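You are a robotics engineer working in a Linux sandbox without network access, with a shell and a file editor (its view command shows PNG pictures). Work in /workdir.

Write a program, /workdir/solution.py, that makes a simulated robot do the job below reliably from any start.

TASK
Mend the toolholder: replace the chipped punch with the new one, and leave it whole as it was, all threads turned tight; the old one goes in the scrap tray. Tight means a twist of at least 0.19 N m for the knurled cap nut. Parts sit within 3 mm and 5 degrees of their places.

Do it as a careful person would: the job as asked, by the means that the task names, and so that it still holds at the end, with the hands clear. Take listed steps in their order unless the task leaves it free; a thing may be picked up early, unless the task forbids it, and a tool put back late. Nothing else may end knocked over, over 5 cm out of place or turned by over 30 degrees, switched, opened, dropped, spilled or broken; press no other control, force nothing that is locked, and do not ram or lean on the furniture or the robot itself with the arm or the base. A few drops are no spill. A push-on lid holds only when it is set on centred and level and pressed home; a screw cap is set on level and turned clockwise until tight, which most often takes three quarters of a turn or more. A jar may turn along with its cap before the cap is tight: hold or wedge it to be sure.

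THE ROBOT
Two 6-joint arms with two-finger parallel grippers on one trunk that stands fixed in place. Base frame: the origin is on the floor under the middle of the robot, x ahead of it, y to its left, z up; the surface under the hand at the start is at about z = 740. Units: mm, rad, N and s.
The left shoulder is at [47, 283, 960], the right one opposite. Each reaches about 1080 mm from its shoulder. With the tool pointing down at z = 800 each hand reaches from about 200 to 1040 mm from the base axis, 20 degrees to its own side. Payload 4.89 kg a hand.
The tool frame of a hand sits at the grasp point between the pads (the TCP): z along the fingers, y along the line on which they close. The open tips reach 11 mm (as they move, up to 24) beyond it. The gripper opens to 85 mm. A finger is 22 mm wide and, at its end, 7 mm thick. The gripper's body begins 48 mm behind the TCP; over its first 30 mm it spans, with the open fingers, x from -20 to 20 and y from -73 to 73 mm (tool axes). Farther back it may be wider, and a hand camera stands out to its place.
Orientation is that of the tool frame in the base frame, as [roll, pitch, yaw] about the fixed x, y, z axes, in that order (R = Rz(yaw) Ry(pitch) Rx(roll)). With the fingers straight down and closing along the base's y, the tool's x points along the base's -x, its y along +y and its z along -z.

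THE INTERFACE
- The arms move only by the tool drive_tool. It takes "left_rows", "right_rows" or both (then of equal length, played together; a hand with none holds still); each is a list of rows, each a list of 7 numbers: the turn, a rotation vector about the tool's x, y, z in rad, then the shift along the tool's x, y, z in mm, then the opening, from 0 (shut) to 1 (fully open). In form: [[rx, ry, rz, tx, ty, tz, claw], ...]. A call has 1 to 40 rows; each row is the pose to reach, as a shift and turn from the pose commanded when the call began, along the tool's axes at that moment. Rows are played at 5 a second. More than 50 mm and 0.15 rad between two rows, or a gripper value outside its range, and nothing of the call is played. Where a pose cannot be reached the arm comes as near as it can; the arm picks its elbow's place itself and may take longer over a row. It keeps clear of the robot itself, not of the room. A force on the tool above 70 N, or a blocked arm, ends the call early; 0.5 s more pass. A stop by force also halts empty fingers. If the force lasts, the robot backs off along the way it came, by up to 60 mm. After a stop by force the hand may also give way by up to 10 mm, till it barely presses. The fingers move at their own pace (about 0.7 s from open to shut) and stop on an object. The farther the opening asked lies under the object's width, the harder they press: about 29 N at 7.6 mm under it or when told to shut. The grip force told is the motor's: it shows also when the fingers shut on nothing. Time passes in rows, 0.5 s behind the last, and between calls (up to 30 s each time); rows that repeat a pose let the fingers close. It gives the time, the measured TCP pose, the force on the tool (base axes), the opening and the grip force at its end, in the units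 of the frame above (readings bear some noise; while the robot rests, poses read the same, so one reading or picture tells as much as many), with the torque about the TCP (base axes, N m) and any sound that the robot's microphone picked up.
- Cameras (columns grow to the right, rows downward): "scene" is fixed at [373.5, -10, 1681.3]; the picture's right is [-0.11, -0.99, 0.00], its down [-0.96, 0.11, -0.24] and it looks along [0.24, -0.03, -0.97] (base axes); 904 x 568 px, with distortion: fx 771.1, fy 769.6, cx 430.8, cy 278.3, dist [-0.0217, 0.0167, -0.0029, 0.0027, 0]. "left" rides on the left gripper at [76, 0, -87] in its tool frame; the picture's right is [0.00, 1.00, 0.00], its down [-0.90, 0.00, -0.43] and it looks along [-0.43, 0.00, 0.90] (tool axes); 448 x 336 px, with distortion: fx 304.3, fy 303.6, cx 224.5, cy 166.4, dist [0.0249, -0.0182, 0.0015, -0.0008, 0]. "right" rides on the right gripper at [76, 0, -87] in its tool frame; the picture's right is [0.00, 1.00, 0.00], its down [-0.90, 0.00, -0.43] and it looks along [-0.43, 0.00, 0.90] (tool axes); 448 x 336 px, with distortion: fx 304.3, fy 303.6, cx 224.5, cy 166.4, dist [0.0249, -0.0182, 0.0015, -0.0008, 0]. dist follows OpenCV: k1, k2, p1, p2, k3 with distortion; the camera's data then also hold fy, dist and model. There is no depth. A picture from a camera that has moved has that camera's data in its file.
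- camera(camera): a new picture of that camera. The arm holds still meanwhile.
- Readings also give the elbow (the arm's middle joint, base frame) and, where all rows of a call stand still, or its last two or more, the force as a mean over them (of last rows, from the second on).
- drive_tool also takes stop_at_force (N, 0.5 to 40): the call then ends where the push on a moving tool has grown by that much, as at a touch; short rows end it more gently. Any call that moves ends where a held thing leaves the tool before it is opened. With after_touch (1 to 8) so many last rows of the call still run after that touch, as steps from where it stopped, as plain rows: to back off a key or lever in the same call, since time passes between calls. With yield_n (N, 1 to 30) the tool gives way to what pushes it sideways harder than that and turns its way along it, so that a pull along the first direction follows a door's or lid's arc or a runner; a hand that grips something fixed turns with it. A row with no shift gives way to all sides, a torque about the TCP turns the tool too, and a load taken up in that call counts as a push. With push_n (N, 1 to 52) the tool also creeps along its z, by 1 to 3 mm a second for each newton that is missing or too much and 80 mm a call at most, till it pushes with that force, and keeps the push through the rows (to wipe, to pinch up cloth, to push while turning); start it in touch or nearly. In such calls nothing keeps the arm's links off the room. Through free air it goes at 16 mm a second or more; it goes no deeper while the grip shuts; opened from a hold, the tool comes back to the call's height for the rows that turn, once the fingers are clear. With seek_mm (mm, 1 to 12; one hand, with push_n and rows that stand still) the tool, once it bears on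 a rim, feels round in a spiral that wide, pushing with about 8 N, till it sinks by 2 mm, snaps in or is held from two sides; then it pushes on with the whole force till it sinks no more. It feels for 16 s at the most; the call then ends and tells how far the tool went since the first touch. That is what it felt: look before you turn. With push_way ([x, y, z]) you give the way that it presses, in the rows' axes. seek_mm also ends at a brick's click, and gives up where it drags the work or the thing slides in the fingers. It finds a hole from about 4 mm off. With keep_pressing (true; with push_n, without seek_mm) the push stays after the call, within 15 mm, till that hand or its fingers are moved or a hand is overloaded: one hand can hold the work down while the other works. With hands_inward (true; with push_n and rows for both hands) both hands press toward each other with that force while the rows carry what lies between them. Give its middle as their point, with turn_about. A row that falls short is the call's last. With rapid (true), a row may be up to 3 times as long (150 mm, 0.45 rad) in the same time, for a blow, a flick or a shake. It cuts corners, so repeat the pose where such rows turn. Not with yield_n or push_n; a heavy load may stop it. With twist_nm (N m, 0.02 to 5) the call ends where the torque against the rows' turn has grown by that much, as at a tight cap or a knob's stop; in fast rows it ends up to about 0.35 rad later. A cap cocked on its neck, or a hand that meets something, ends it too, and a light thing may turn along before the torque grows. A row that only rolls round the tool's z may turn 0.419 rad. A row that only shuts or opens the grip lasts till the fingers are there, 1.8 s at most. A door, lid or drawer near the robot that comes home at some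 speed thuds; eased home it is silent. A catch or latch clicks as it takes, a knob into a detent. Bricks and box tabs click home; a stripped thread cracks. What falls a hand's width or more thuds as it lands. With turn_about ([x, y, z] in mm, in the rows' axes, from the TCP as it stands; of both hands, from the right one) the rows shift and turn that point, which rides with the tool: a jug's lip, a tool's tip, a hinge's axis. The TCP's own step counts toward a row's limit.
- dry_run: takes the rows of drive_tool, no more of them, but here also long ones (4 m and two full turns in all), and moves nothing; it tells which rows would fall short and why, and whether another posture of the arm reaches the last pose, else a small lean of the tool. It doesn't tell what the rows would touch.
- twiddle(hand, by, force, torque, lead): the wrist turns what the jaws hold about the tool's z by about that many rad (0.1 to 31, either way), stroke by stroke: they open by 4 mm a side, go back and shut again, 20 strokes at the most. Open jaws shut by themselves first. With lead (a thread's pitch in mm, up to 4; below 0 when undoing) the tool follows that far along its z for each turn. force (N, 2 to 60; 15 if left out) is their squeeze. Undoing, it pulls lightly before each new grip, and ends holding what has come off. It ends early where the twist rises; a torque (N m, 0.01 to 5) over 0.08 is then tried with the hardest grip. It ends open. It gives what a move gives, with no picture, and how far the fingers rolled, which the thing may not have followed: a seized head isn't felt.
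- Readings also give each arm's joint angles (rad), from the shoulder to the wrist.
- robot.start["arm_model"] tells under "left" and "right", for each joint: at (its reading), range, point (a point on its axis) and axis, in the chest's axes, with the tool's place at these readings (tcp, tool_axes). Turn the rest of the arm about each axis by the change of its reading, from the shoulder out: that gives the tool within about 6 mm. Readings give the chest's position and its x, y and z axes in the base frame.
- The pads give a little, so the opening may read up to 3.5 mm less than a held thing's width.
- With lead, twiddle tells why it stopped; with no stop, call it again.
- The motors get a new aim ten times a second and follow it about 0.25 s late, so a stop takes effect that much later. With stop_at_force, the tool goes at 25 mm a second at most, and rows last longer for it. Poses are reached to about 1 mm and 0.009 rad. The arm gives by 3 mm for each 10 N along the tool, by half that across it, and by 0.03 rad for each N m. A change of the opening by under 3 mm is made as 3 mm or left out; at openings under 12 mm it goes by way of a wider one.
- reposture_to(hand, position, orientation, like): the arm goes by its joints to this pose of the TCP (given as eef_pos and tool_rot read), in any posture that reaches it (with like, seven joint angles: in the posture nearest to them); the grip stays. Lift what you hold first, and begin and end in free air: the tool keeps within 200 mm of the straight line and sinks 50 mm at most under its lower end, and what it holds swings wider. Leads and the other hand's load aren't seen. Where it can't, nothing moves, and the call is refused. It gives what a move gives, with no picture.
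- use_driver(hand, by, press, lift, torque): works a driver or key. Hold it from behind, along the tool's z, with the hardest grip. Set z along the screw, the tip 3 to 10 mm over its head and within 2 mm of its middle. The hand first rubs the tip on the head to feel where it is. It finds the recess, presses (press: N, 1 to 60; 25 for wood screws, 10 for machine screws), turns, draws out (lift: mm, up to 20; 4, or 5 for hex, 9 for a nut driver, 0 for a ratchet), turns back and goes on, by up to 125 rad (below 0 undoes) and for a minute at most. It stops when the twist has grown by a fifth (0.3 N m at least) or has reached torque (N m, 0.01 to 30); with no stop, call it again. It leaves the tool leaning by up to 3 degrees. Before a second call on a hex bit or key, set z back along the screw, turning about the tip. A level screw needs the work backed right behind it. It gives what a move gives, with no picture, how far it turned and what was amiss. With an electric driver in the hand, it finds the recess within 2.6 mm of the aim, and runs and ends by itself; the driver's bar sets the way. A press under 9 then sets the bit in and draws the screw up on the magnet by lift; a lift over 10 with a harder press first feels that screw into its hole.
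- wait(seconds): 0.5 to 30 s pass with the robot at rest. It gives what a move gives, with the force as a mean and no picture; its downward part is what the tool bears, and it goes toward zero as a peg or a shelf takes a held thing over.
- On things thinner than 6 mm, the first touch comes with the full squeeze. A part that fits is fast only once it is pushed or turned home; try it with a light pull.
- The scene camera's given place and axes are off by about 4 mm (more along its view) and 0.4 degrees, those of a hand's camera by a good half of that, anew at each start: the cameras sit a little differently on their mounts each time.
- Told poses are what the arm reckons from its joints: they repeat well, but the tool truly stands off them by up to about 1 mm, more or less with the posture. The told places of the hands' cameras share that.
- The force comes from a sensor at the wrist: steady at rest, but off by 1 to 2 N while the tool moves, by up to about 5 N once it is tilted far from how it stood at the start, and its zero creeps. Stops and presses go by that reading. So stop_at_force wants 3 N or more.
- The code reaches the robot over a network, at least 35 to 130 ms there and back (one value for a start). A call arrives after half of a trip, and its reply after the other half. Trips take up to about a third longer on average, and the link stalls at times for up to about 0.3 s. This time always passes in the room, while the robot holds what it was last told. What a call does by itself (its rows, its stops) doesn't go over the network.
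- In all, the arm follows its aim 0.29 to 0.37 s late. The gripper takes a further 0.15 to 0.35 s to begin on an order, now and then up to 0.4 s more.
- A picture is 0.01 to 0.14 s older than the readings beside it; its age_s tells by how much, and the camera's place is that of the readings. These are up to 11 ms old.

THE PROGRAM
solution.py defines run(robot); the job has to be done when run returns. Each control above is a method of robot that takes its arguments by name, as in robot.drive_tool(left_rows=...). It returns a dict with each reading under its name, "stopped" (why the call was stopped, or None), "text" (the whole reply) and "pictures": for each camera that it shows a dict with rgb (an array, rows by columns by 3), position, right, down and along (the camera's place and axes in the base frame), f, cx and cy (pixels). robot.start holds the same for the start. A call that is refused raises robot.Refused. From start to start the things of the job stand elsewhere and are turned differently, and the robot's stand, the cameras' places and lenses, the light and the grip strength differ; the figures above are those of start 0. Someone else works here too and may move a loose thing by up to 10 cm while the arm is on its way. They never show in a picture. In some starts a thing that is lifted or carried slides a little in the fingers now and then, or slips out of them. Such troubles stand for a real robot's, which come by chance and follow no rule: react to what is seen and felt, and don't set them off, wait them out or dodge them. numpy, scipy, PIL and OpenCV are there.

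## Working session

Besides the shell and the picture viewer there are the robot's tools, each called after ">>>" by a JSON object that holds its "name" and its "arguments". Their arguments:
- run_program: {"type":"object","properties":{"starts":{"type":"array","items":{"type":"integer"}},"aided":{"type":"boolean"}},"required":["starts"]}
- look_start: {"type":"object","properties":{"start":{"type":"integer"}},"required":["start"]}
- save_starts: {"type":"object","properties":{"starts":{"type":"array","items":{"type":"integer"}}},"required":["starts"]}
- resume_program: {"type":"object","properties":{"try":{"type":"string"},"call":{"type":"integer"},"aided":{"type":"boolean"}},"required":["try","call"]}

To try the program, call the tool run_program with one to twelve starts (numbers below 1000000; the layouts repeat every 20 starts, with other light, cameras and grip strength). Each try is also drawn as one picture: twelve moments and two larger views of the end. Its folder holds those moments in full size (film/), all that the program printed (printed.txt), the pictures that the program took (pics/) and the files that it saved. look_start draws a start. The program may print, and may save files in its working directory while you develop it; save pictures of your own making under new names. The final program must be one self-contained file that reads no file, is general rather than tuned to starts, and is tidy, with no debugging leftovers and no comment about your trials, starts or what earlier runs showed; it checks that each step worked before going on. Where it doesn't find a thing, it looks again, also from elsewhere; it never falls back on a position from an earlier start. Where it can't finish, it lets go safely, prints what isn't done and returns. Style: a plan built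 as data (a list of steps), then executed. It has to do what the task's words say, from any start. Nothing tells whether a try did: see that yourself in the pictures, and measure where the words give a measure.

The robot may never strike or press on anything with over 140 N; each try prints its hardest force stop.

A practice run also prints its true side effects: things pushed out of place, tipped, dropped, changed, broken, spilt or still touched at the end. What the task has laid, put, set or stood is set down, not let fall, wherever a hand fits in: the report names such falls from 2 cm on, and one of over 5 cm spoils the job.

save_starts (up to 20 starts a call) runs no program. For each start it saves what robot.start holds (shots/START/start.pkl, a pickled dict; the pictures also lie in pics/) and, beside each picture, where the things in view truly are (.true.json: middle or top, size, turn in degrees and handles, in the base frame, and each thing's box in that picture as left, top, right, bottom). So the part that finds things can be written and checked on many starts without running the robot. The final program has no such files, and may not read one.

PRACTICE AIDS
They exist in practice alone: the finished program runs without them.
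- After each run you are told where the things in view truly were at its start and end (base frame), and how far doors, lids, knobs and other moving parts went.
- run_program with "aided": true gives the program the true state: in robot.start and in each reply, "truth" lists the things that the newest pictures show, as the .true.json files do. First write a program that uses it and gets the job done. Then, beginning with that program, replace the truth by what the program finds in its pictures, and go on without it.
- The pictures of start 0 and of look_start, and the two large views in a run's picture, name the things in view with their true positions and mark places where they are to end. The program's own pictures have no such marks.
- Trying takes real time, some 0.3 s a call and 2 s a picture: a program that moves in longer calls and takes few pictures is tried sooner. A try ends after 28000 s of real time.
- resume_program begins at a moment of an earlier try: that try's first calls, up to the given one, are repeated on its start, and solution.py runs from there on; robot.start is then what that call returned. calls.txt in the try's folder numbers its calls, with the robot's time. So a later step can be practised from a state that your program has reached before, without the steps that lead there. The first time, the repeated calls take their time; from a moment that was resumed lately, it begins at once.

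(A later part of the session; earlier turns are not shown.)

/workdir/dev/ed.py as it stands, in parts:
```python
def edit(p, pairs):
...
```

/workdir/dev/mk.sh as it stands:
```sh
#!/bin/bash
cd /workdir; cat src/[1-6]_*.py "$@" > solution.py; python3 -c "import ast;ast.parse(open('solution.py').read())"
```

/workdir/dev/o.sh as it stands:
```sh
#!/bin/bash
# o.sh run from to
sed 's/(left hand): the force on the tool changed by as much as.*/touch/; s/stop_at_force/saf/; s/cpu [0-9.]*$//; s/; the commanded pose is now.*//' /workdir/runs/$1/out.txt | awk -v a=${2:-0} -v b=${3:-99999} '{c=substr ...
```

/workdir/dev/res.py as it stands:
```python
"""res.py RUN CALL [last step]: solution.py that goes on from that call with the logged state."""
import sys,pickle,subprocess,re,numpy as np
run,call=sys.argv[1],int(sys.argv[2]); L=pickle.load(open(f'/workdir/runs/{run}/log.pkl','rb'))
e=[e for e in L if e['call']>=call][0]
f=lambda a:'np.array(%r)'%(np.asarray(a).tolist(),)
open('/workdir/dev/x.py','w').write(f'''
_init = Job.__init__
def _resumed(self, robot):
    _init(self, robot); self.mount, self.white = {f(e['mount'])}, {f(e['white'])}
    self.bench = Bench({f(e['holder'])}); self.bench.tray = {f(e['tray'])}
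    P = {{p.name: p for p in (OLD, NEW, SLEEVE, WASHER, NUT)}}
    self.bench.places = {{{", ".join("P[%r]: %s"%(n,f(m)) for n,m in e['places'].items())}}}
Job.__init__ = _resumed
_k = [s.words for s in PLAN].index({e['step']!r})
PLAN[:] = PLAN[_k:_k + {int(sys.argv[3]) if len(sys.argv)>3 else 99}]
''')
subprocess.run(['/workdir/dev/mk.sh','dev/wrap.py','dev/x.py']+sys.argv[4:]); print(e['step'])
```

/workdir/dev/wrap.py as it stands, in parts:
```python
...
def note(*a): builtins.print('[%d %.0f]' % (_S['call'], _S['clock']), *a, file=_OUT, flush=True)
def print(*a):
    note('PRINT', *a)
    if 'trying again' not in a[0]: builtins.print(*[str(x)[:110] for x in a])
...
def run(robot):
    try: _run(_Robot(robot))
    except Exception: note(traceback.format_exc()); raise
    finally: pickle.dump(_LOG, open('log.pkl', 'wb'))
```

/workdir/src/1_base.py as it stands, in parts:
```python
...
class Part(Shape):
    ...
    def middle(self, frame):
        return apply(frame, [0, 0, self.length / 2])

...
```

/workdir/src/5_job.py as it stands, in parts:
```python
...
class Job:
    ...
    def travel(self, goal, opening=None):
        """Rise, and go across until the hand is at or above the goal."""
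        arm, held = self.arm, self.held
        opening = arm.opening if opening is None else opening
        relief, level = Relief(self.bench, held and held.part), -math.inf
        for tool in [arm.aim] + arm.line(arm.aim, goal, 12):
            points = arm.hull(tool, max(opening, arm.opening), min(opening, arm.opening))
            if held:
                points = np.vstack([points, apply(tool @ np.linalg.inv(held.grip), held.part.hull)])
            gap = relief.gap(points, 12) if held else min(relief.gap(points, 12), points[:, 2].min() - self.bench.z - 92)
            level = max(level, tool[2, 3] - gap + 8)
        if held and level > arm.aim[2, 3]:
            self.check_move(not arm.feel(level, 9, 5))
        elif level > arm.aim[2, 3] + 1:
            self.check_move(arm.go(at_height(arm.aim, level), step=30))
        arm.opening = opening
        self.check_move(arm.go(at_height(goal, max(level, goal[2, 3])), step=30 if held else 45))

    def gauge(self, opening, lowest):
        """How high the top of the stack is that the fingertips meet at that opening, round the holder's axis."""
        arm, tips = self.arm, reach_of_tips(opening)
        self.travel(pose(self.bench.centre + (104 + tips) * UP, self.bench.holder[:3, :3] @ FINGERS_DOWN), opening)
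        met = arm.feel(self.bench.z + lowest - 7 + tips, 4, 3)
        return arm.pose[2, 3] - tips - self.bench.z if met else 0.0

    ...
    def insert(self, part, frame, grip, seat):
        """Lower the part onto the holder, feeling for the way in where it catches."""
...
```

```bash
cd /workdir && dev/o.sh 015_start9 | cut -c1-150; python3 dev/res.py 013_start18 54 1
```

```text
[0 0] == lay the chipped punch in the scrap tray
[3 250]    drive 7 {'saf': 4} [610.5, 10.6, 860.2] F [0.3, -0.3, 0.5] tw 0.02 w 0.0  
[3 250] gauge 0 92 -> 0.00  
[6 256]    drive 10 {'saf': 5} [610.3, 10.3, 826.6] F [0.5, 0.8, -0.3] tw 0.04 w 65.7  
[7 258]    drive 1 {} [610.4, 10.0, 826.8] F [0.6, 0.6, -0.3] tw 0.03 w 12.0  
[8 260]    drive 1 {} [610.4, 10.0, 826.8] F [0.5, 0.7, -0.2] tw 0.03 w 66.0  
[11 267]    drive 9 {'saf': 5} [610.4, 9.9, 826.8] F [-0.1, -0.1, -0.2] tw 0.01 w 66.0  
[12 268]    drive 1 {} [609.8, 10.7, 826.8] F [0.4, 0.1, -0.3] tw 0.01 w 12.0  
[13 270]    drive 1 {} [609.7, 10.6, 826.8] F [0.1, 0.2, -0.2] tw 0.01 w 66.4  
[16 277]    drive 7 {'saf': 4} [610.4, 10.2, 867.6] F [0.5, 0.6, 1.2] tw 0.02 w 0.0 stopped in row 7 touch
[16 277] gauge 0 92 -> 91.90  
[16 277] straighten chipped punch -> [610.1  10.5 769.8] t0  
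[22 290]    drive 11 {'saf': 6} [592.7, 14.8, 829.3] F [-0.1, -1.9, -0.6] tw 0.19 w 23.1  
[23 292]    drive 1 {} [592.7, 14.8, 829.3] F [-0.1, -2.0, -0.6] tw 0.19 w 12.0  
[23 292] close_on chipped punch [610.1  10.5 769.8] t0 -> None  
[24 294]    drive 8 {'saf': 9} [592.4, 15.2, 864.7] F [0.2, -1.9, -1.8] tw 0.18 w 12.0  
[26 304]    drive 15 {'saf': 5} [596.0, -184.3, 790.7] F [0.4, -1.6, -1.4] tw 0.21 w 12.0  
[27 306]    drive 13 {'saf': 4} [596.2, -184.5, 780.4] F [0.6, -2.0, -0.1] tw 0.23 w 12.0 stopped in row 8 touch
[28 307]    drive 1 {} [596.2, -184.5, 780.4] F [0.6, -2.1, -0.4] tw 0.24 w 24.1  
[28 307] put [ 656.4 -184.8  766.9] t94 -> None  
[33 318] candidates chipped punch 2 -> ((0.42, [ 656.5 -181.6  763.6] t80), (0.28, [ 557.1 -178.4  767.4] t92), (0.24, [ 773.5 -105.3  765.6] t104))
[33 318] Traceback (most recent call last):
  File "solution.py", line 1428, in run
    try: _run(_Robot(robot))
         ~~~~^^^^^^^^^^^^^^^
  File "solution.py", line 1360, in run
    carry_out(job, step)
    ~~~~~~~~~^^^^^^^^^^^
  File "solution.py", line 1410, in carry_out
    _S['job'] = job; _S['step'] = step.words; note('==', step.words); _co(job, step)
                                                                      ~~~^^^^^^^^^^^
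  File "solution.py", line 1347, in carry_out
    if step.action(job, *step.things):
       ~~~~~~~~~~~^^^^^^^^^^^^^^^^^^^
  File "solution.py", line 1277, in scrap
    frame = self.find(part)
  File "solution.py", line 1017, in find
    frame = way()
  File "solution.py", line 1014, in <lambda>
    seen = [] if last is None else [lambda: self.inspect(part, last)]
                                            ~~~~~~~~~~~~^^^^^^^^^^^^
  File "solution.py", line 1388, in w
    t = time.process_time(); r = fn(self, *a, **k)
                                 ~~^^^^^^^^^^^^^^^
  File "solution.py", line 962, in inspect
    score, guess = recognise(part, views, self.bench, guess, self.random)
                   ~~~~~~~~~^^^^^^^^^^^^^^^^^^^^^^^^^^^^^^^^^^^^^^^^^^^^^
  File "solution.py", line 1399, in w
    r = fn(part, views, *a); _LOG[-1].setdefault('asks', []).append((name, part.name, len(views), a[1] if name == 'recognise' else None))
  File "solution.py", line 766, in recognise
    for centre in [frame] + [guess] * (np.linalg.norm(part.middle(guess) - part.middle(frame)) > 6):
                            ~~~~~~~~^~~~~~~~~~~~~~~~~~~~~~~~~~~~~~~~~~~~~~~~~~~~~~~~~~~~~~~~~~~~~~~
TypeError: can't multiply sequence by non-int of type 'numpy.bool'

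unscrew the cap nut and put it aside
```

>>> {"name": "resume_program", "arguments": {"try": "013_start18", "call": 54, "aided": true}}

```text
start 18: the program crashed; ended at 125 s after 7 calls; force stops 0; side effects: none; picture: runs/016_start18/film.png
truly, at the start (base frame, mm): punch middle [775.0, 205.0, 771.0], turned -17.0 degrees; knurled cap nut middle [610.0, 10.0, 805.0], turned -90.0 degrees; chipped punch middle [610.0, 10.0, 807.0], turned -90.0 degrees; holder scrap top [620.0, -185.0, 756.0], turned -90.0 degrees; scrap tray middle [620.0, -185.0, 766.0], turned -90.0 degrees; toolholder middle [610.0, 10.0, 774.0], turned -90.0 degrees; toolholder board middle [610.0, 10.0, 749.0], turned -90.0 degrees
truly, at the end (base frame, mm): punch middle [775.0, 205.0, 771.0], turned -17.0 degrees; clamping sleeve middle [610.0, 10.0, 793.0], turned -89.0 degrees; thrust washer middle [611.0, 11.0, 813.0], turned -140.0 degrees; knurled cap nut middle [618.0, 23.0, 836.0], turned 19.0 degrees; holder scrap top [620.0, -185.0, 756.0], turned -90.0 degrees; toolholder middle [610.0, 10.0, 774.0], turned -89.0 degrees; toolholder board middle [610.0, 10.0, 749.0], turned -90.0 degrees; scrap tray middle [620.0, -185.0, 766.0], turned -90.0 degrees; toolholder leaflet middle [876.0, 10.0, 873.0], turned -90.0 degrees; cloth middle [526.0, -670.0, 761.0], its own corners [[436.0, -755.0, 750.0], [436.0, -649.0, 747.0], [604.0, -664.0, 741.0], [538.0, -773.0, 746.0]], 23% lying open
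Traceback (most recent call last):
  File "solution.py", line 1428, in run
    try: _run(_Robot(robot))
         ~~~~^^^^^^^^^^^^^^^
  File "solution.py", line 1360, in run
    carry_out(job, step)
    ~~~~~~~~~^^^^^^^^^^^
  File "solution.py", line 1410, in carry_out
    _S['job'] = job; _S['step'] = step.words; note('==', step.words); _co(job, step)
                                                                      ~~~^^^^^^^^^^^
  File "solution.py", line 1347, in carry_out
    if step.action(job, *step.things):
       ~~~~~~~~~~~^^^^^^^^^^^^^^^^^^^
  File "solution.py", line 1271, in take_off
    if apart(part.middle(self.find(part)), self.bench.centre) < 70:
                         ~~~~~~~~~^^^^^^
  File "solution.py", line 1017, in find
    frame = way()
  File "solution.py", line 1015, in <lambda>
    felt = [] if last is None else [lambda: self.feel_for(part), lambda: self.straighten(part)]
                                            ~~~~~~~~~~~~~^^^^^^
  File "solution.py", line 989, in feel_for
    hanging = None if part.solid or top < 84 else self.inspect(part, frame)
                                                  ~~~~~~~~~~~~^^^^^^^^^^^^^
  File "solution.py", line 1388, in w
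    t = time.process_time(); r = fn(self, *a, **k)
                                 ~~^^^^^^^^^^^^^^^
  File "solution.py", line 962, in inspect
    score, guess = recognise(part, views, self.bench, guess, self.random)
                   ~~~~~~~~~^^^^^^^^^^^^^^^^^^^^^^^^^^^^^^^^^^^^^^^^^^^^^
  File "solution.py", line 1399, in w
    r = fn(part, views, *a); _LOG[-1].setdefault('asks', []).append((name, part.name, len(views), a[1] if name == 'recognise' else None))
  File "solution.py", line 766, in recognise
    for centre in [frame] + [guess] * (np.linalg.norm(part.middle(guess) - part.middle(frame)) > 6):
                            ~~~~~~~~^~~~~~~~~~~~~~~~~~~~~~~~~~~~~~~~~~~~~~~~~~~~~~~~~~~~~~~~~~~~~~~
TypeError: can't multiply sequence by non-int of type 'numpy.bool'
```

```bash
cd /workdir && dev/o.sh 016_start18 | cut -c1-170 | head -50; python3 dev/res.py 013_start6 175 1
```

```text
[0 0] == unscrew the cap nut and put it aside
[3 119]    drive 17 {'saf': 4} [608.7, 9.6, 886.8] F [-0.1, 0.2, 1.5] tw 0.01 w 15.7 stopped in row 3 touch
[3 119] gauge 15 69.40 -> 111.30  
[7 125] candidates cap nut 2 -> ((0.23, [622.2  52.1 786.3] t82), (0.23, [629.4  22.3 813. ] t39))
[7 125] Traceback (most recent call last):
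  File "solution.py", line 1428, in run
    try: _run(_Robot(robot))
         ~~~~^^^^^^^^^^^^^^^
  File "solution.py", line 1360, in run
    carry_out(job, step)
    ~~~~~~~~~^^^^^^^^^^^
  File "solution.py", line 1410, in carry_out
    _S['job'] = job; _S['step'] = step.words; note('==', step.words); _co(job, step)
                                                                      ~~~^^^^^^^^^^^
  File "solution.py", line 1347, in carry_out
    if step.action(job, *step.things):
       ~~~~~~~~~~~^^^^^^^^^^^^^^^^^^^
  File "solution.py", line 1271, in take_off
    if apart(part.middle(self.find(part)), self.bench.centre) < 70:
                         ~~~~~~~~~^^^^^^
  File "solution.py", line 1017, in find
    frame = way()
  File "solution.py", line 1015, in <lambda>
    felt = [] if last is None else [lambda: self.feel_for(part), lambda: self.straighten(part)]
                                            ~~~~~~~~~~~~~^^^^^^
  File "solution.py", line 989, in feel_for
    hanging = None if part.solid or top < 84 else self.inspect(part, frame)
                                                  ~~~~~~~~~~~~^^^^^^^^^^^^^
  File "solution.py", line 1388, in w
    t = time.process_time(); r = fn(self, *a, **k)
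                                 ~~^^^^^^^^^^^^^^^
  File "solution.py", line 962, in inspect
    score, guess = recognise(part, views, self.bench, guess, self.random)
                   ~~~~~~~~~^^^^^^^^^^^^^^^^^^^^^^^^^^^^^^^^^^^^^^^^^^^^^
  File "solution.py", line 1399, in w
    r = fn(part, views, *a); _LOG[-1].setdefault('asks', []).append((name, part.name, len(views), a[1] if name == 'recognise' else None))
  File "solution.py", line 766, in recognise
    for centre in [frame] + [guess] * (np.linalg.norm(part.middle(guess) - part.middle(frame)) > 6):
                            ~~~~~~~~^~~~~~~~~~~~~~~~~~~~~~~~~~~~~~~~~~~~~~~~~~~~~~~~~~~~~~~~~~~~~~~
TypeError: can't multiply sequence by non-int of type 'numpy.bool'

put in the new punch
```

```bash
cd /workdir && python3 - <<'E'
import sys; sys.path.insert(0,'dev'); from ed import edit
edit('src/4_bench.py',[("for centre in [frame] + [guess] * (np.linalg.norm(part.middle(guess) - part.middle(frame)) > 6):","for centre in (frame, guess) if np.linalg.norm(part.middle(guess) - part.middle(frame)) > 6 else (frame,):")])
edit('src/5_job.py',[("(104 + tips)","(120 + tips)"),("self.bench.z - 92)","self.bench.z - 110)")])
edit('dev/wrap.py',[("except Exception: note(traceback.format_exc()); raise","except Exception: note(traceback.format_exc()); builtins.print('CRASH')")])
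E
python3 dev/ev2.py 2>&1 | tail -20; python3 dev/res.py 013_start18 54 1
```

```text
chipped punch 4/4 true [0.32 0.33 0.34 0.41] med 0.34 false [0.14 0.13 0.11 0.07] err [0.98 0.69 0.6 ] cpu 1.5
new punch 20/20 true [0.23 0.24 0.25 0.26 0.32] med 0.50 false [0.09 0.07 0.07 0.07 0.06] err [0.36 0.43 0.7 ] cpu 1.3
sleeve 14/14 true [0.44 0.46 0.49 0.57 0.57] med 0.60 false [0.09 0.08 0.07 0.07 0.07] err [0.57 0.34 0.46] cpu 1.3
washer 15/15 true [0.36 0.41 0.52 0.55 0.57] med 0.66 false [0.31 0.29 0.29 0.29 0.28] err [0.49 0.33 0.37] cpu 1.3
cap nut 14/14 true [0.28 0.28 0.34 0.37 0.39] med 0.44 false [0.16 0.08 0.07 0.06 0.06] err [0.39 0.45 2.04] cpu 1.4
unscrew the cap nut and put it aside
```

>>> {"name": "resume_program", "arguments": {"try": "013_start18", "call": 54, "aided": true}}

```text
start 18: the program ran to its end; ended at 151 s after 18 calls; force stops 0; side effects: none; picture: runs/017_start18/film.png
truly, at the start (base frame, mm): punch middle [775.0, 205.0, 771.0], turned -17.0 degrees; knurled cap nut middle [610.0, 10.0, 805.0], turned -90.0 degrees; chipped punch middle [610.0, 10.0, 807.0], turned -90.0 degrees; holder scrap top [620.0, -185.0, 756.0], turned -90.0 degrees; scrap tray middle [620.0, -185.0, 766.0], turned -90.0 degrees; toolholder middle [610.0, 10.0, 774.0], turned -90.0 degrees; toolholder board middle [610.0, 10.0, 749.0], turned -90.0 degrees
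truly, at the end (base frame, mm): punch middle [775.0, 205.0, 771.0], turned -17.0 degrees; thrust washer middle [611.0, 10.0, 812.0], turned -89.0 degrees; knurled cap nut middle [524.0, 105.0, 768.0], turned 134.0 degrees; chipped punch middle [610.0, 10.0, 807.0], turned -89.0 degrees; holder scrap top [620.0, -185.0, 756.0], turned -90.0 degrees; toolholder middle [610.0, 10.0, 774.0], turned -89.0 degrees; toolholder board middle [610.0, 10.0, 749.0], turned -90.0 degrees; scrap tray middle [620.0, -185.0, 766.0], turned -90.0 degrees; toolholder leaflet middle [876.0, 10.0, 873.0], turned -90.0 degrees; cloth middle [526.0, -670.0, 761.0], its own corners [[436.0, -755.0, 750.0], [436.0, -649.0, 747.0], [604.0, -664.0, 741.0], [538.0, -773.0, 746.0]], 23% lying open
The toolholder is mended.
```

```bash
cd /workdir && dev/o.sh 017_start18 | cut -c1-170 | head -40
```

```text
[0 0] == unscrew the cap nut and put it aside
[3 120]    drive 20 {'saf': 4} [609.1, 10.0, 886.2] F [0.0, -0.8, 0.8] tw 0.02 w 15.2 stopped in row 6 touch
[3 120] gauge 15 69.40 -> 110.70  
[8 126] candidates cap nut 2 -> ((0.41, [797.6  39.4 757.3] t47), (0.34, [600.8  14.7 830.7] t55), (0.24, [785.4 -77.  761.5] t48))
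[8 126] recognise cap nut 2 -> (0.29, [604.4  13.4 827.4] t57)
[8 126] inspect cap nut [609.2   9.8 829.1] t0 -> [604.4  13.4 827.4] t57 TRUE [595.0, 25.0, 837.0] t59 err [ 0.5 -1.  -0.6] 
[12 138]    drive 14 {'saf': 6} [587.4, 33.0, 843.9] F [-1.9, 2.2, -1.3] tw -0.05 w 61.1  
[13 139]    drive 1 {} [587.4, 33.1, 844.0] F [-1.6, 2.4, -1.2] tw -0.08 w 48.8  
[13 139] close_on cap nut [604.4  13.4 827.4] t57 -> None  
[14 140]    drive 4 {'saf': 9} [587.7, 33.0, 860.9] F [-1.4, 2.3, -4.1] tw -0.14 w 48.8  
[16 148]    drive 14 {'saf': 5} [523.9, 104.5, 791.8] F [0.3, 0.3, -1.9] tw 0.01 w 48.8  
[17 150]    drive 13 {'saf': 4} [523.8, 104.7, 782.3] F [0.5, 0.0, -2.2] tw 0.01 w 48.8 stopped in row 7 touch
[18 151]    drive 1 {} [523.8, 104.6, 782.4] F [0.5, -0.2, 0.6] tw 0.01 w 61.6  
[18 151] put [523.9 104.6 751.4] t0 -> None  
[18 151] PRINT The toolholder is mended.
```

```bash
cd /workdir && ls && ls dev runs && wc -l src/* && cat src/1_base.py src/2_vision.py
```

```text
dev
out.txt
pics
runs
shots
solution.py
src
start0
dev:
base.py
cal.py
col.py
dims.py
e1.py
e2.py
e3.py
e4.py
e5.py
e6.py
e7.py
ed.py
eng.py
ev.py
ev2.py
inj.py
lib.py
m0.png
m1.png
m2.png
m3.png
mk.sh
mont.py
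motion.py
o.sh
parts.py
res.py
show.py
sum.sh
t.py
t1.py
t10.py
t2.py
t3.py
t4.py
t5.py
t6.py
t7.py
t8.py
t9.py
tile.py
view0.py
wrap.py
x.py
x1.py
z.png
z2.png

runs:
002_start18
003_start0
004_start0
005_start0
006_start0
007_start1
007_start10
007_start4
008_start11
008_start12
008_start2
008_start5
008_start6
008_start7
008_start8
008_start9
009_start1
010_start0
010_start13
010_start5
010_start7
011_start0
011_start18
011_start3
012_start1
012_start2
012_start4
012_start5
013_start18
013_start6
013_start7
013_start9
014_start6
015_start9
016_start18
017_start18
  227 src/1_base.py
  272 src/2_vision.py
  132 src/3_arm.py
  243 src/4_bench.py
  449 src/5_job.py
   42 src/6_plan.py
 1365 total
"""Mend the toolholder: exchange its chipped punch for the new one.

The job is the list PLAN at the end of the file. Each step finds out how things stand, acts once and
is repeated until what it finds is what it wants, so a slip or a moved part only costs another round.

Frames are 4x4 matrices in the base frame; lengths are in mm. A part's frame lies in the middle of its
foot, with z along its axis. Heights of the bench count from the top of the board.
"""
import math
from collections import namedtuple
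from functools import cached_property, lru_cache
from itertools import chain

import cv2
import numpy as np
from scipy.ndimage import distance_transform_edt
from scipy.spatial.transform import Rotation as Rot

UP = np.array([0.0, 0.0, 1.0])
LEVEL = np.eye(3)
FINGERS_DOWN = np.diag([-1.0, 1.0, -1.0])

TABLE_Z = 740.0
BOARD_THICKNESS = 12.0
BOARD_HALF = (130.0, 290.0)
PLATE_TOP = 14.0
NECK_TOP = 44.0
TRAY_HALF = (55.0, 65.0)
LEAFLET_GAP, LEAFLET_SLOPE, LEAFLET_HEIGHT = 16.0, 1.4, 265.0
TRAY_FLOOR, TRAY_RIM = 4.0, 28.0
THREAD_PITCH, THREAD_LENGTH = 1.5, 6.5
TIGHT_TWIST = 0.38

FULL_OPEN = 85.0
JAW_PLAY, SQUEEZE = 12.0, 7.7
DRAG = 32.0
WRIST_LIMIT, WRIST_STROKE = 3.0, 5.7
STEEPEST_TOOL = math.radians(64)
ROUNDS = 20


class Mishap(Exception):
    """Something went wrong that another round of the same step can put right."""


class Stuck(Exception):
    """The job cannot go on."""


# ------------------------------------------------------------------------------------------ geometry

def pose(position, rotation=LEVEL):
    matrix = np.eye(4)
    matrix[:3, :3], matrix[:3, 3] = rotation, position
    return matrix


def turn(axis, angle):
    return Rot.from_euler(axis, angle).as_matrix()


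def nudge(values):
    """The frame for a shift and a rotation vector."""
    return pose(values[:3], cv2.Rodrigues(np.array(values[3:6], float))[0])


def moved(frame, shift):
    return pose(frame[:3, 3] + shift, frame[:3, :3])


def at_height(frame, z):
    return moved(frame, (z - frame[2, 3]) * UP)


def apply(frame, points):
    return np.asarray(points, float) @ frame[:3, :3].T + frame[:3, 3]


def unit(vectors):
    return vectors / (np.linalg.norm(vectors, axis=-1, keepdims=True) + 1e-9)


def apart(a, b):
    """The distance between two points as seen from above."""
    return math.hypot(a[0] - b[0], a[1] - b[1])


def tilt_of(frame):
    return math.atan2(math.hypot(frame[0, 2], frame[1, 2]), frame[2, 2])


def grid(*axes):
    return np.stack(np.meshgrid(*axes, indexing='ij'), -1).reshape(-1, len(axes)).astype(float)


def ramp(values, zero, one):
    return np.clip((values - zero) / (one - zero), 0, 1)


# -------------------------------------------------------------------------------------------- shapes

def circle(radius, height, centre=(0, 0)):
    """Points of a level circle, each followed by its tangent."""
    angles = np.linspace(0, 2 * math.pi, int(5 * radius), endpoint=False)
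    c, s, zero = np.cos(angles), np.sin(angles), np.zeros_like(angles)
    return np.column_stack([centre[0] + radius * c, centre[1] + radius * s, zero + height, -s, c, zero])


def segment(a, b, spacing):
    a, b = np.array(a, float), np.array(b, float)
    shares = np.linspace(0, 1, max(2, int(np.linalg.norm(b - a) / spacing)) + 2)[1:-1, None]
    return np.hstack([a + shares * (b - a), np.tile(unit(b - a), (len(shares), 1))])


class Shape:
    """Edges, and the rings (bottom, top, outer radius, inner radius) that make up or hide them."""

    def __init__(self, edges, rings=(), screens=()):
        self.edges, self.rings, self.screens = np.vstack(edges), list(rings), list(screens)

    def contains(self, points, margin=0.35):
        radius, height = np.hypot(points[..., 0], points[..., 1]), points[..., 2]
        return np.any([(height > low + margin) & (height < high - margin) & (radius < outer - margin)
                       & (radius > inner + margin if inner else True)
                       for low, high, outer, inner in self.rings + self.screens], axis=0)

    def outline(self, eye):
        """The edges and wall contours that are seen from a point."""
        edges = [self.edges]
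        distance, bearing = math.hypot(eye[0], eye[1]), math.atan2(eye[1], eye[0])
        for low, high, outer, _ in self.rings:
            for side in (-1, 1) if distance > 1.5 * outer else ():
                angle = bearing + side * math.acos(outer / distance)
                x, y = outer * math.cos(angle), outer * math.sin(angle)
                edges.append(segment([x, y, low], [x, y, high], 1.25 * np.linalg.norm(eye) / distance))
        edges = np.vstack(edges)
        rays = unit(eye - edges[:, None, :3]) * np.r_[0.7, 1.4, 2:90:2][:, None]
        return edges[~self.contains(edges[:, None, :3] + rays).any(1)]


class Part(Shape):
    """A turned part. It is gripped by its top ring, with the TCP `grip` above its foot where it
    stands upright; `seat` is the height of its foot in the holder. It has its colour above `steel_foot`."""

    def __init__(self, name, rings, circles, colour, seat, grip, two_way=False, steel_foot=0, doubt=0.15):
        super().__init__([circle(*each) for each in circles], rings)
        self.name, self.colour, self.steel_foot, self.doubt = name, colour, steel_foot, doubt
        self.seat, self.grip, self.two_way = seat, grip, two_way
        self.length, self.width = rings[-1][1], 2 * rings[-1][2]
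        self.solid = not rings[-1][3]

    def middle(self, frame):
        return apply(frame, [0, 0, self.length / 2])

    def placed(self, middle, axis):
        """The part's frame for a middle and an axis, with its y level."""
        axis = -axis if self.two_way and axis[2] < 0 else axis
        rotation = turn('z', math.atan2(axis[1], axis[0])) @ turn('y', math.acos(np.clip(axis[2], -1, 1)))
        return pose(middle - self.length / 2 * axis, rotation)

    def rest_height(self, tilt):
        """How far the middle lies above the lowest point."""
        return np.max([outer * np.abs(np.sin(tilt)) - (end - self.length / 2) * np.cos(tilt)
                       for low, high, outer, _ in self.rings for end in (low, high)], axis=0)

    @cached_property
    def lying_tilt(self):
        foot = self.rings[0]
        return math.pi / 2 + math.atan2(foot[2] - self.width / 2, self.length - foot[1] + 1e-9)

    @cached_property
    def stable_tilts(self):
        return [0.0, self.lying_tilt] + ([] if self.solid or self.two_way else [math.pi])

    def is_stable(self, frame):
        return min(abs(tilt_of(frame) - tilt) for tilt in self.stable_tilts) < 1e-3

    @cached_property
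    def slices(self):
        """The outer wall as short drums, each a set of points."""
        drums = []
        for low, high, outer, _ in self.rings:
            levels = np.linspace(low, high, 2 + int((high - low) / 9))
            drums += [np.vstack([circle(outer, z)[::3, :3] for z in pair]) for pair in zip(levels, levels[1:])]
        return drums

    @cached_property
    def hull(self):
        return np.vstack(self.slices)

    @cached_property
    def aspects(self):
        """Points on the outline, on the surface and just beside the part, as it is seen from 0, 10 ... 180
        degrees off its axis. They count from the middle."""
        middle, outlines, skins, halos = self.length / 2 * UP, [], [], []
        flat = grid(np.arange(-45, 46), np.arange(-29, 30), [0]).reshape(91, 59, 3)
        shuffle = np.random.default_rng(0).permutation
        for angle in np.radians(np.arange(0, 181, 10)):
            facing = turn('y', angle)
            edges = self.outline(middle + 260 * facing[:, 2])
            outlines.append(edges[np.linspace(0, len(edges) - 1, 64).astype(int)] - [*middle, 0, 0, 0])
            inside = self.contains((flat[:, :, None] + np.arange(45, -45, -1)[:, None] * UP) @ facing.T + middle, 0)
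            beside, nearest = distance_transform_edt(~inside.any(2), return_indices=True)
            points = (flat + (45 - inside.argmax(2)[tuple(nearest)])[..., None] * UP) @ facing.T
            skins.append(shuffle(points[distance_transform_edt(inside.any(2)) > 1])[:40])
            halos.append(shuffle(points[(beside > 1.9) & (beside < 3.1)])[:40])
        return np.float32(outlines), np.float32(skins), np.float32(halos)


PUNCH_RINGS = [(0, 8, 10.45, 0), (8, 74, 5.9, 0)]
PUNCH_CIRCLES = [(10.4, 0), (10.4, 7.8), (5.8, 8), (5.7, 74)]
OLD = Part('chipped punch', PUNCH_RINGS, PUNCH_CIRCLES, 'brown', seat=18, grip=66, steel_foot=8, doubt=0.2)
NEW = Part('new punch', PUNCH_RINGS, PUNCH_CIRCLES + [(5.7, 39.7)], 'gold', seat=18, grip=66, steel_foot=39.7)
SLEEVE = Part('sleeve', [(0, 30, 10.3, 6.7)], [(10.2, 0), (10.2, 30), (6.9, 0), (6.9, 30)],
              'bronze', seat=26, grip=44, two_way=True)
WASHER = Part('washer', [(0, 8, 15.3, 6.8)], [(15.15, 0), (15.15, 8), (6.95, 0), (6.95, 8)],
              'steel', seat=56, grip=25, two_way=True, doubt=0.3)
NUT = Part('cap nut', [(0, 29, 24.4, 17), (28, 33, 24.4, 7.6)], [(24.3, 0), (17.3, 0), (7.7, 28), (24.1, 32.7), (7.7, 32.7)],
           'black', seat=36.4, grip=31)

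PLATE_HOLES = grid((-24, 24), (-40, 40))
PLATE_CORNERS = [(35.7, 51.7, 0), (-35.7, 51.7, 0), (-35.7, -51.7, 0), (35.7, -51.7, 0)]
PLATE = Shape([circle(4.5, 0, hole) for hole in PLATE_HOLES]
              + [segment(PLATE_CORNERS[k - 1], PLATE_CORNERS[k], 2.5) for k in range(4)],
              screens=[(0, 57, 26.5, 0), (0, 80, 8, 0)])


import os,json
P=dict(vivid=1.3,lo=0.1,hi=0.9,halo=0.6); P.update(json.loads(os.environ.get('PP','{}')))
# -------------------------------------------------------------------------------------------- seeing

def sample(image, pixels):
    """The image's values at pixels (an array of any shape), interpolated."""
    flat = np.asarray(pixels, np.float32).reshape(-1, 2)
    width = max(1, min(len(flat), 4096))
    padded = np.resize(flat, (max(1, -(-len(flat) // width)), width, 2))
    values = cv2.remap(image, padded, None, cv2.INTER_LINEAR, borderMode=cv2.BORDER_REPLICATE)
    return values.reshape(padded.size // 2, -1)[:len(flat)].reshape(pixels.shape[:-1] + image.shape[2:])


def edge_quality(slope_x, slope_y, normal_x, normal_y, rgb):
    """How steep an edge with that normal is, and how clear it is from 0 to 1."""
    across = ((slope_x * normal_x + slope_y * normal_y) ** 2).mean(-1)
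    along = ((slope_x * normal_y - slope_y * normal_x) ** 2).mean(-1)
    grain = (1.2 + 0.022 * rgb.mean(-1)) ** 2
    return np.sqrt(across), across / (across + 4 * along + grain)


class View:
    """A picture with its camera. `mount` corrects the told camera frame; `white` is how steel looks."""

    def __init__(self, picture, mount=np.eye(4), white=190.0):
        axes = np.column_stack([picture[key] for key in ('right', 'down', 'along')])
        self.told = pose(picture['position'], Rot.from_matrix(axes).as_matrix())
        self.frame, self.white = self.told @ mount, white
        self.focus = np.array([picture['f'], picture.get('fy', picture['f'])])
        self.centre = np.array([picture['cx'], picture['cy']])
        self.dist = np.array(picture.get('dist', np.zeros(5)), float)
        self.rgb = cv2.GaussianBlur(np.asarray(picture['rgb'], np.float32), (0, 0), 0.6)
        hues = cv2.GaussianBlur(self.rgb - self.rgb.mean(-1, keepdims=True), (0, 0), 0.6)
        self.slopes = [cv2.Sobel(self.rgb + P['vivid'] * hues, -1, 1 - k, k, scale=1 / 8) for k in (0, 1)]
        self.clear = np.zeros(self.rgb.shape[:2], np.float32)
        self.clear[3:-3, 3:-3] = 1

    def pixels(self, local):
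        flat = (local[..., :2] / np.maximum(local[..., 2:], 1.0)).clip(-1.5, 1.5)
        x, y = flat[..., 0], flat[..., 1]
        k1, k2, p1, p2, k3 = self.dist
        r2 = x * x + y * y
        radial = 1 + r2 * (k1 + r2 * (k2 + r2 * k3))
        return np.stack([x * radial + 2 * p1 * x * y + p2 * (r2 + 2 * x * x),
                         y * radial + 2 * p2 * x * y + p1 * (r2 + 2 * y * y)], -1) * self.focus + self.centre

    def project(self, points):
        return self.pixels((points - self.frame[:3, 3]) @ self.frame[:3, :3])

    def on_level(self, pixels, z):
        """The points at height z that these pixels show."""
        flat = cv2.undistortPoints(np.float64((pixels - self.centre) / self.focus)[:, None], LEVEL, self.dist)[:, 0]
        rays = np.column_stack([flat, np.ones(len(flat))]) @ self.frame[:3, :3].T
        return self.frame[:3, 3] + rays * ((z - self.frame[2, 3]) / np.minimum(rays[:, 2], -0.05))[:, None]

    def cover(self, points):
        """Leave out what lies behind a convex body."""
        cv2.fillConvexPoly(self.clear, cv2.convexHull(self.project(points).astype(np.int32)), 0)

    def sharpness(self, pixels, normals):
        slope_x, slope_y, rgb = (sample(image, pixels) for image in (*self.slopes, self.rgb))
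        return edge_quality(slope_x, slope_y, normals[..., :1], normals[..., 1:], rgb)

    @cached_property
    def edge_maps(self):
        """Edge quality for eight directions of the edge: widely blurred, and sharp."""
        maps = [edge_quality(*self.slopes, -math.sin(angle), math.cos(angle), self.rgb)[1] ** 2
                for angle in np.arange(8) * math.pi / 8]
        return [np.array([cv2.GaussianBlur(each, (0, 0), blur) for each in maps]) for blur in (2.0, 0.6)]

    @cached_property
    def colours(self):
        """For each material, how much each pixel looks like it, from 0 to 1."""
        r, g, b = np.moveaxis(np.float32(self.rgb / self.white), -1, 0)
        total = r + g + b + 0.06
        warm, pink, light = (r - b) / total, (r + b - 2 * g) / total, total / 3
        return {
            'gold': ramp(warm, 0.08, 0.16) * ramp(pink, -0.04, -0.08),
            'bronze': np.maximum(ramp(warm, 0.14, 0.19), ramp(warm, 0, 0.08) * ramp(light, 0.45, 0.3))
            * ramp(abs(pink), 0.14, 0.09),
            'brown': ramp(warm, -0.03, 0.02) * ramp(warm - pink + 0.2 * light, 0.27, 0.22) * ramp(light, 0.75, 0.55)
            * ramp(abs(pink - 0.06), 0.17, 0.11),
            'steel': ramp(abs(warm + 0.01), 0.09, 0.05) * ramp(light, 0.2, 0.35),
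            'black': ramp(warm, 0.08, 0.03)
            * np.maximum(ramp(light, 0.35, 0.22), ramp(warm, -0.11, -0.08) * ramp(light, 0.85, 0.65)),
            'blue': ramp(warm, -0.06, -0.09) * ramp(light, 0.12, 0.2),
            'red': ramp(pink, 0.12, 0.2) * ramp(warm, 0.1, 0.2),
        }


def traces(shape, view, placed):
    """The shape's visible edge points with their pixels and normals; `placed` is in the camera's frame."""
    edges = shape.outline(np.linalg.inv(placed)[:3, 3])
    pixels = view.pixels(apply(placed, edges[:, :3]))
    tangents = view.pixels(apply(placed, edges[:, :3] + 0.1 * edges[:, 3:])) - pixels
    seen = sample(view.clear, pixels) > 0.99
    return edges[seen, :3], pixels[seen], unit(tangents[seen, ::-1] * [1, -1])


def adjust(shape, views, placing, slack, reaches):
    """The values for which placing(values, view) lays the shape on the pictures' edges.

    `slack` is how far each value may be expected from zero; `reaches` are the search widths in pixels.
    """
    slack = np.array(slack, float)
    free, values = np.flatnonzero(slack), np.zeros(len(slack))
    for reach in reaches:
        rows, gaps, weights = [], [], []
        steps = np.arange(-reach - 0.5, reach + 0.6, 0.5)
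        for view in views:
            points, pixels, normals = traces(shape, view, placing(values, view))
            if len(points) < 5:
                continue
            strength, quality = view.sharpness(pixels[:, None] + steps[:, None] * normals[:, None], normals[:, None])
            peak = (strength[:, 1:-1] >= strength[:, :-2]) & (strength[:, 1:-1] >= strength[:, 2:])
            merit = peak * quality[:, 1:-1] * strength[:, 1:-1] ** 0.4 * np.exp(-0.5 * (steps[1:-1] / reach) ** 2)
            index, best = np.arange(len(points)), merit.argmax(1) + 1
            before, at, after = (strength[index, best + k] for k in (-1, 0, 1))
            between = 0.25 * (after - before) / np.maximum(2 * at - before - after, 1e-6)
            gaps.append(steps[best] + between.clip(-0.3, 0.3))
            weights.append((merit.max(1) > 0) * quality[index, best] ** 2)
            shifted = [view.pixels(apply(placing(values + 1e-3 * change, view), points))
                       for change in np.diag(slack)[free]]
            rows.append(np.column_stack([1e3 * ((other - pixels) * normals).sum(1) for other in shifted]))
        if not rows:
            break
        rows, gaps, weights = np.vstack(rows), np.concatenate(gaps), np.concatenate(weights)
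        step, spread = np.zeros(len(free)), max(0.5, 0.3 * reach)
        for scale in (3, 1.5, 1, 1):
            weight = 0.25 * weights / (spread ** 2 + ((gaps - rows @ step) / scale) ** 2)
            step = np.linalg.solve(rows.T @ (weight[:, None] * rows) + np.eye(len(free)),
                                   rows.T @ (weight * gaps) - values[free] / slack[free])
        values[free] += step * slack[free]
    return values


def fit(shape, views, frame, slack, pivot=None, reaches=(4, 3, 2, 1.5, 1.5)):
    """The shape's frame, refined by shifts and turns along the axes of `pivot`."""
    pivot = pose(frame[:3, 3]) if pivot is None else pivot
    rest = np.linalg.inv(pivot) @ frame
    seen_from = {view: np.linalg.inv(view.frame) @ pivot for view in views}
    values = adjust(shape, views, lambda values, view: seen_from[view] @ nudge(values) @ rest, slack, reaches)
    return pivot @ nudge(values) @ rest


def agreement(shape, views, frame):
    """How well the shape's outline lies on edges of the pictures, from 0 to 1."""
    qualities = [np.zeros(5)]
    for view in views:
        _, pixels, normals = traces(shape, view, np.linalg.inv(view.frame) @ frame)
        if len(pixels):
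            across = pixels[:, None] + np.array([[-0.6], [0], [0.6]]) * normals[:, None]
            qualities.append(view.sharpness(across, normals[:, None])[1].max(1))
    return float(np.concatenate(qualities).mean())


def likeness(part, views, middles, axes, sharp):
    """For many poses of a part at once: how well outline and colours match the pictures, from 0 to 1."""
    outlines, skins, halos = part.aspects
    total, weight = 0, 0
    for view in views:
        toward = unit(view.frame[:3, 3] - middles)
        cosine = (toward * axes).sum(1).clip(-1, 1)
        front = unit(toward - cosine[:, None] * axes + 1e-6)
        basis = np.float32(np.stack([front, np.cross(axes, front), axes], 1) @ view.frame[:3, :3])
        origins = np.float32((middles - view.frame[:3, 3]) @ view.frame[:3, :3])[:, None]
        aspect = np.rint(np.degrees(np.arccos(cosine)) / 10).astype(int)
        points, tangents = origins + outlines[aspect, :, :3] @ basis, outlines[aspect, :, 3:] @ basis
        ways = tangents[..., :2] * points[..., 2:] - points[..., :2] * tangents[..., 2:]
        direction = np.rint(np.arctan2(ways[..., 1], ways[..., 0]) * 8 / math.pi).astype(int) % 8
        pixels = np.rint(view.pixels(points)).astype(int).clip(0, np.array(view.clear.shape[::-1]) - 1)
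        seen = view.clear[pixels[..., 1], pixels[..., 0]]
        edge = (seen * view.edge_maps[sharp][direction, pixels[..., 1], pixels[..., 0]]).sum(1) / (seen.sum(1) + 1)
        shares = []
        for points in (skins[aspect], halos[aspect]):
            pixels, upper = view.pixels(origins + points @ basis), points[..., 2] + part.length / 2 > (part.steel_foot or -math.inf)
            own, steel = (sample(view.colours[colour], pixels) for colour in (part.colour, 'steel'))
            weights = np.where(upper, 1, 0.4) * sample(view.clear, pixels)
            shares.append((np.where(upper, own, steel) * weights).sum(1) / (weights.sum(1) + 0.5))
        colour = ramp(shares[0], P['lo'], P['hi']) * (1 - P['halo'] * shares[1])
        total, weight = total + seen.mean(1) * edge * (0.1 + 0.9 * colour), weight + seen.mean(1)
    return total / np.maximum(weight, 0.8 * len(views))


def guesses(part, view, ground, random, count=6000):
    """Random poses of the part, resting on the ground, that cover a pixel of the part's colour."""
    chance = (view.colours[part.colour] ** 2 * view.clear).ravel().astype(float) + 1e-9
    rows, columns = np.divmod(random.choice(chance.size, count, p=chance / chance.sum()), view.clear.shape[1])
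    heading, leaning = random.uniform(0, 2 * math.pi, count), random.random(count) < 0.35
    tilt = np.where(leaning, random.uniform(0.2, max(part.stable_tilts) + 0.3, count), random.choice(part.stable_tilts, count))
    axes = np.column_stack([np.sin(tilt) * np.cos(heading), np.sin(tilt) * np.sin(heading), np.cos(tilt)])
    offsets = axes * (random.uniform(part.steel_foot, part.length, (count, 1)) - part.length / 2)
    footing = leaning[:, None] * random.normal(size=(count, 3)) * part.length / 2
    floor = TABLE_Z + BOARD_THICKNESS
    for _ in range(2):
        middles = view.on_level(np.column_stack([columns, rows]), floor + part.rest_height(tilt) + offsets[:, 2]) - offsets
        floor = ground(middles + footing)
    if not part.solid:
        middles += unit(np.cross(axes, random.normal(size=(count, 3)))) * random.uniform(0, part.width / 2, (count, 1))
    middles[:, 2] = floor + part.rest_height(tilt)
    return middles, axes


def climb(part, views, middles, axes, random):
    """Improve the likeliest of many poses by random steps. Gives unlike ones as (likeness, frame), the best first."""
    rise = 0.7 if len(views) > 1 else 0.1
    for count, spread, sharp in ((160, 3.0, 0), (100, 2.0, 0), (60, 1.5, 1), (40, 1.0, 1), (30, 0.6, 1), (30, 0.4, 1)):
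        order = np.argsort(-likeness(part, views, middles, axes, sharp))
        kinds = np.rint(np.column_stack([middles[:, :2] / 12, 2.5 * axes])[order])
        order = order[np.sort(np.unique(kinds, axis=0, return_index=True)[1])][:count]
        noise = random.normal(size=(2, 16, len(order), 3)) * spread
        noise[:, 0], noise[1, :6] = 0, 0
        middles = (middles[order] + noise[0] * [1, 1, rise]).reshape(-1, 3)
        axes = unit(axes[order] + noise[1] * 1.5 / max(part.length, part.width)).reshape(-1, 3)
    scores, found = likeness(part, views, middles, axes, 1), []
    for k in np.argsort(-scores):
        frame = part.placed(middles[k], axes[k])
        if all(np.linalg.norm(middles[k] - part.middle(other)) > 6 or frame[:3, 2] @ other[:3, 2] < 0.97
               for _, other in found):
            found.append((scores[k], frame))
    return found


def settle(part, views, frame):
    """Exact poses near a rough one: the one that fits freely and, if one is near, that of a stable rest."""
    frame = fit(part, views, frame, [3, 3, 3, 0.1, 0.1, 0], frame @ pose(part.length / 2 * UP))
    middle = part.middle(frame)
    frames = [part.placed(middle, frame[:3, 2])]
    tilt, heading = tilt_of(frames[0]), math.atan2(frames[0][1, 2], frames[0][0, 2])
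    for rest in part.stable_tilts:
        if abs(tilt - rest) < 0.5:
            resting = part.placed(middle, turn('yz', [rest, heading])[:, 2])
            frames.append(fit(part, views, resting, [2, 2, 2, 0, 0, 0.1 * math.sin(rest)], pose(middle), (3, 2, 1.5, 1.5)))
    return frames


def find_plates(view, centre, reach):
    """Where the four dark holes of the holder's plate may be, as frames on the board, the likeliest first."""
    steps = np.arange(-reach, reach + 1, 1.5)
    points = (grid(steps, steps, [TABLE_Z + BOARD_THICKNESS + PLATE_TOP]) + [*centre[:2], 0]).reshape(len(steps), -1, 3)
    pixels = view.project(points)
    light = sample(view.rgb, pixels).min(-1)
    around = cv2.morphologyEx(light, cv2.MORPH_CLOSE, cv2.getStructuringElement(cv2.MORPH_ELLIPSE, (11, 11)))
    holes = cv2.GaussianBlur((around - light) / (around + 30), (0, 0), 1.5) * sample(view.clear, pixels)
    yaws, scores = np.radians(np.arange(-90, 90, 3)), []
    for yaw in yaws:
        shifts = np.rint(PLATE_HOLES @ turn('z', yaw)[:2, :2].T / 1.5).astype(int)
        corners = np.array([np.roll(holes, -shift, (0, 1)) for shift in shifts])
        scores.append(corners.min(0) + corners.mean(0))
    best, yaws, found = np.max(scores, 0), yaws[np.argmax(scores, 0)], []
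    for _ in range(3):
        row, column = np.unravel_index(best.argmax(), best.shape)
        plate = fit(PLATE, [view], pose(points[row, column], turn('z', yaws[row, column])), [3, 3, 6, 0, 0, 0.05])
        found.append((agreement(PLATE, [view], plate), pose(points[row, column] - PLATE_TOP * UP, plate[:3, :3])))
        cv2.circle(best, (int(column), int(row)), 20, 0, -1)
    return [frame for score, frame in sorted(found, key=lambda each: -each[0]) if score > 0.45]


def find_tray(view, board_z):
    """The frame of the red tray on the board, x along its short side, if the picture shows all of it."""
    red = cv2.morphologyEx(np.uint8(view.colours['red'] * view.clear > 0.5), cv2.MORPH_OPEN, np.ones((3, 3)))
    for contour in cv2.findContours(red, cv2.RETR_EXTERNAL, cv2.CHAIN_APPROX_NONE)[0]:
        if len(contour) < 60:
            continue
        rim = np.float32(view.on_level(contour[:, 0], board_z + TRAY_RIM)[:, :2])
        centre, size, angle = cv2.minAreaRect(rim)
        excess = np.sort(size) - 2 * np.array(TRAY_HALF)
        if excess.min() > -8 and excess.max() < 16 and cv2.contourArea(cv2.convexHull(rim)) > 0.88 * size[0] * size[1]:
            return pose([*centre, board_z], turn('z', math.radians(angle + 90 * (size[0] > size[1]))))
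    return None
```

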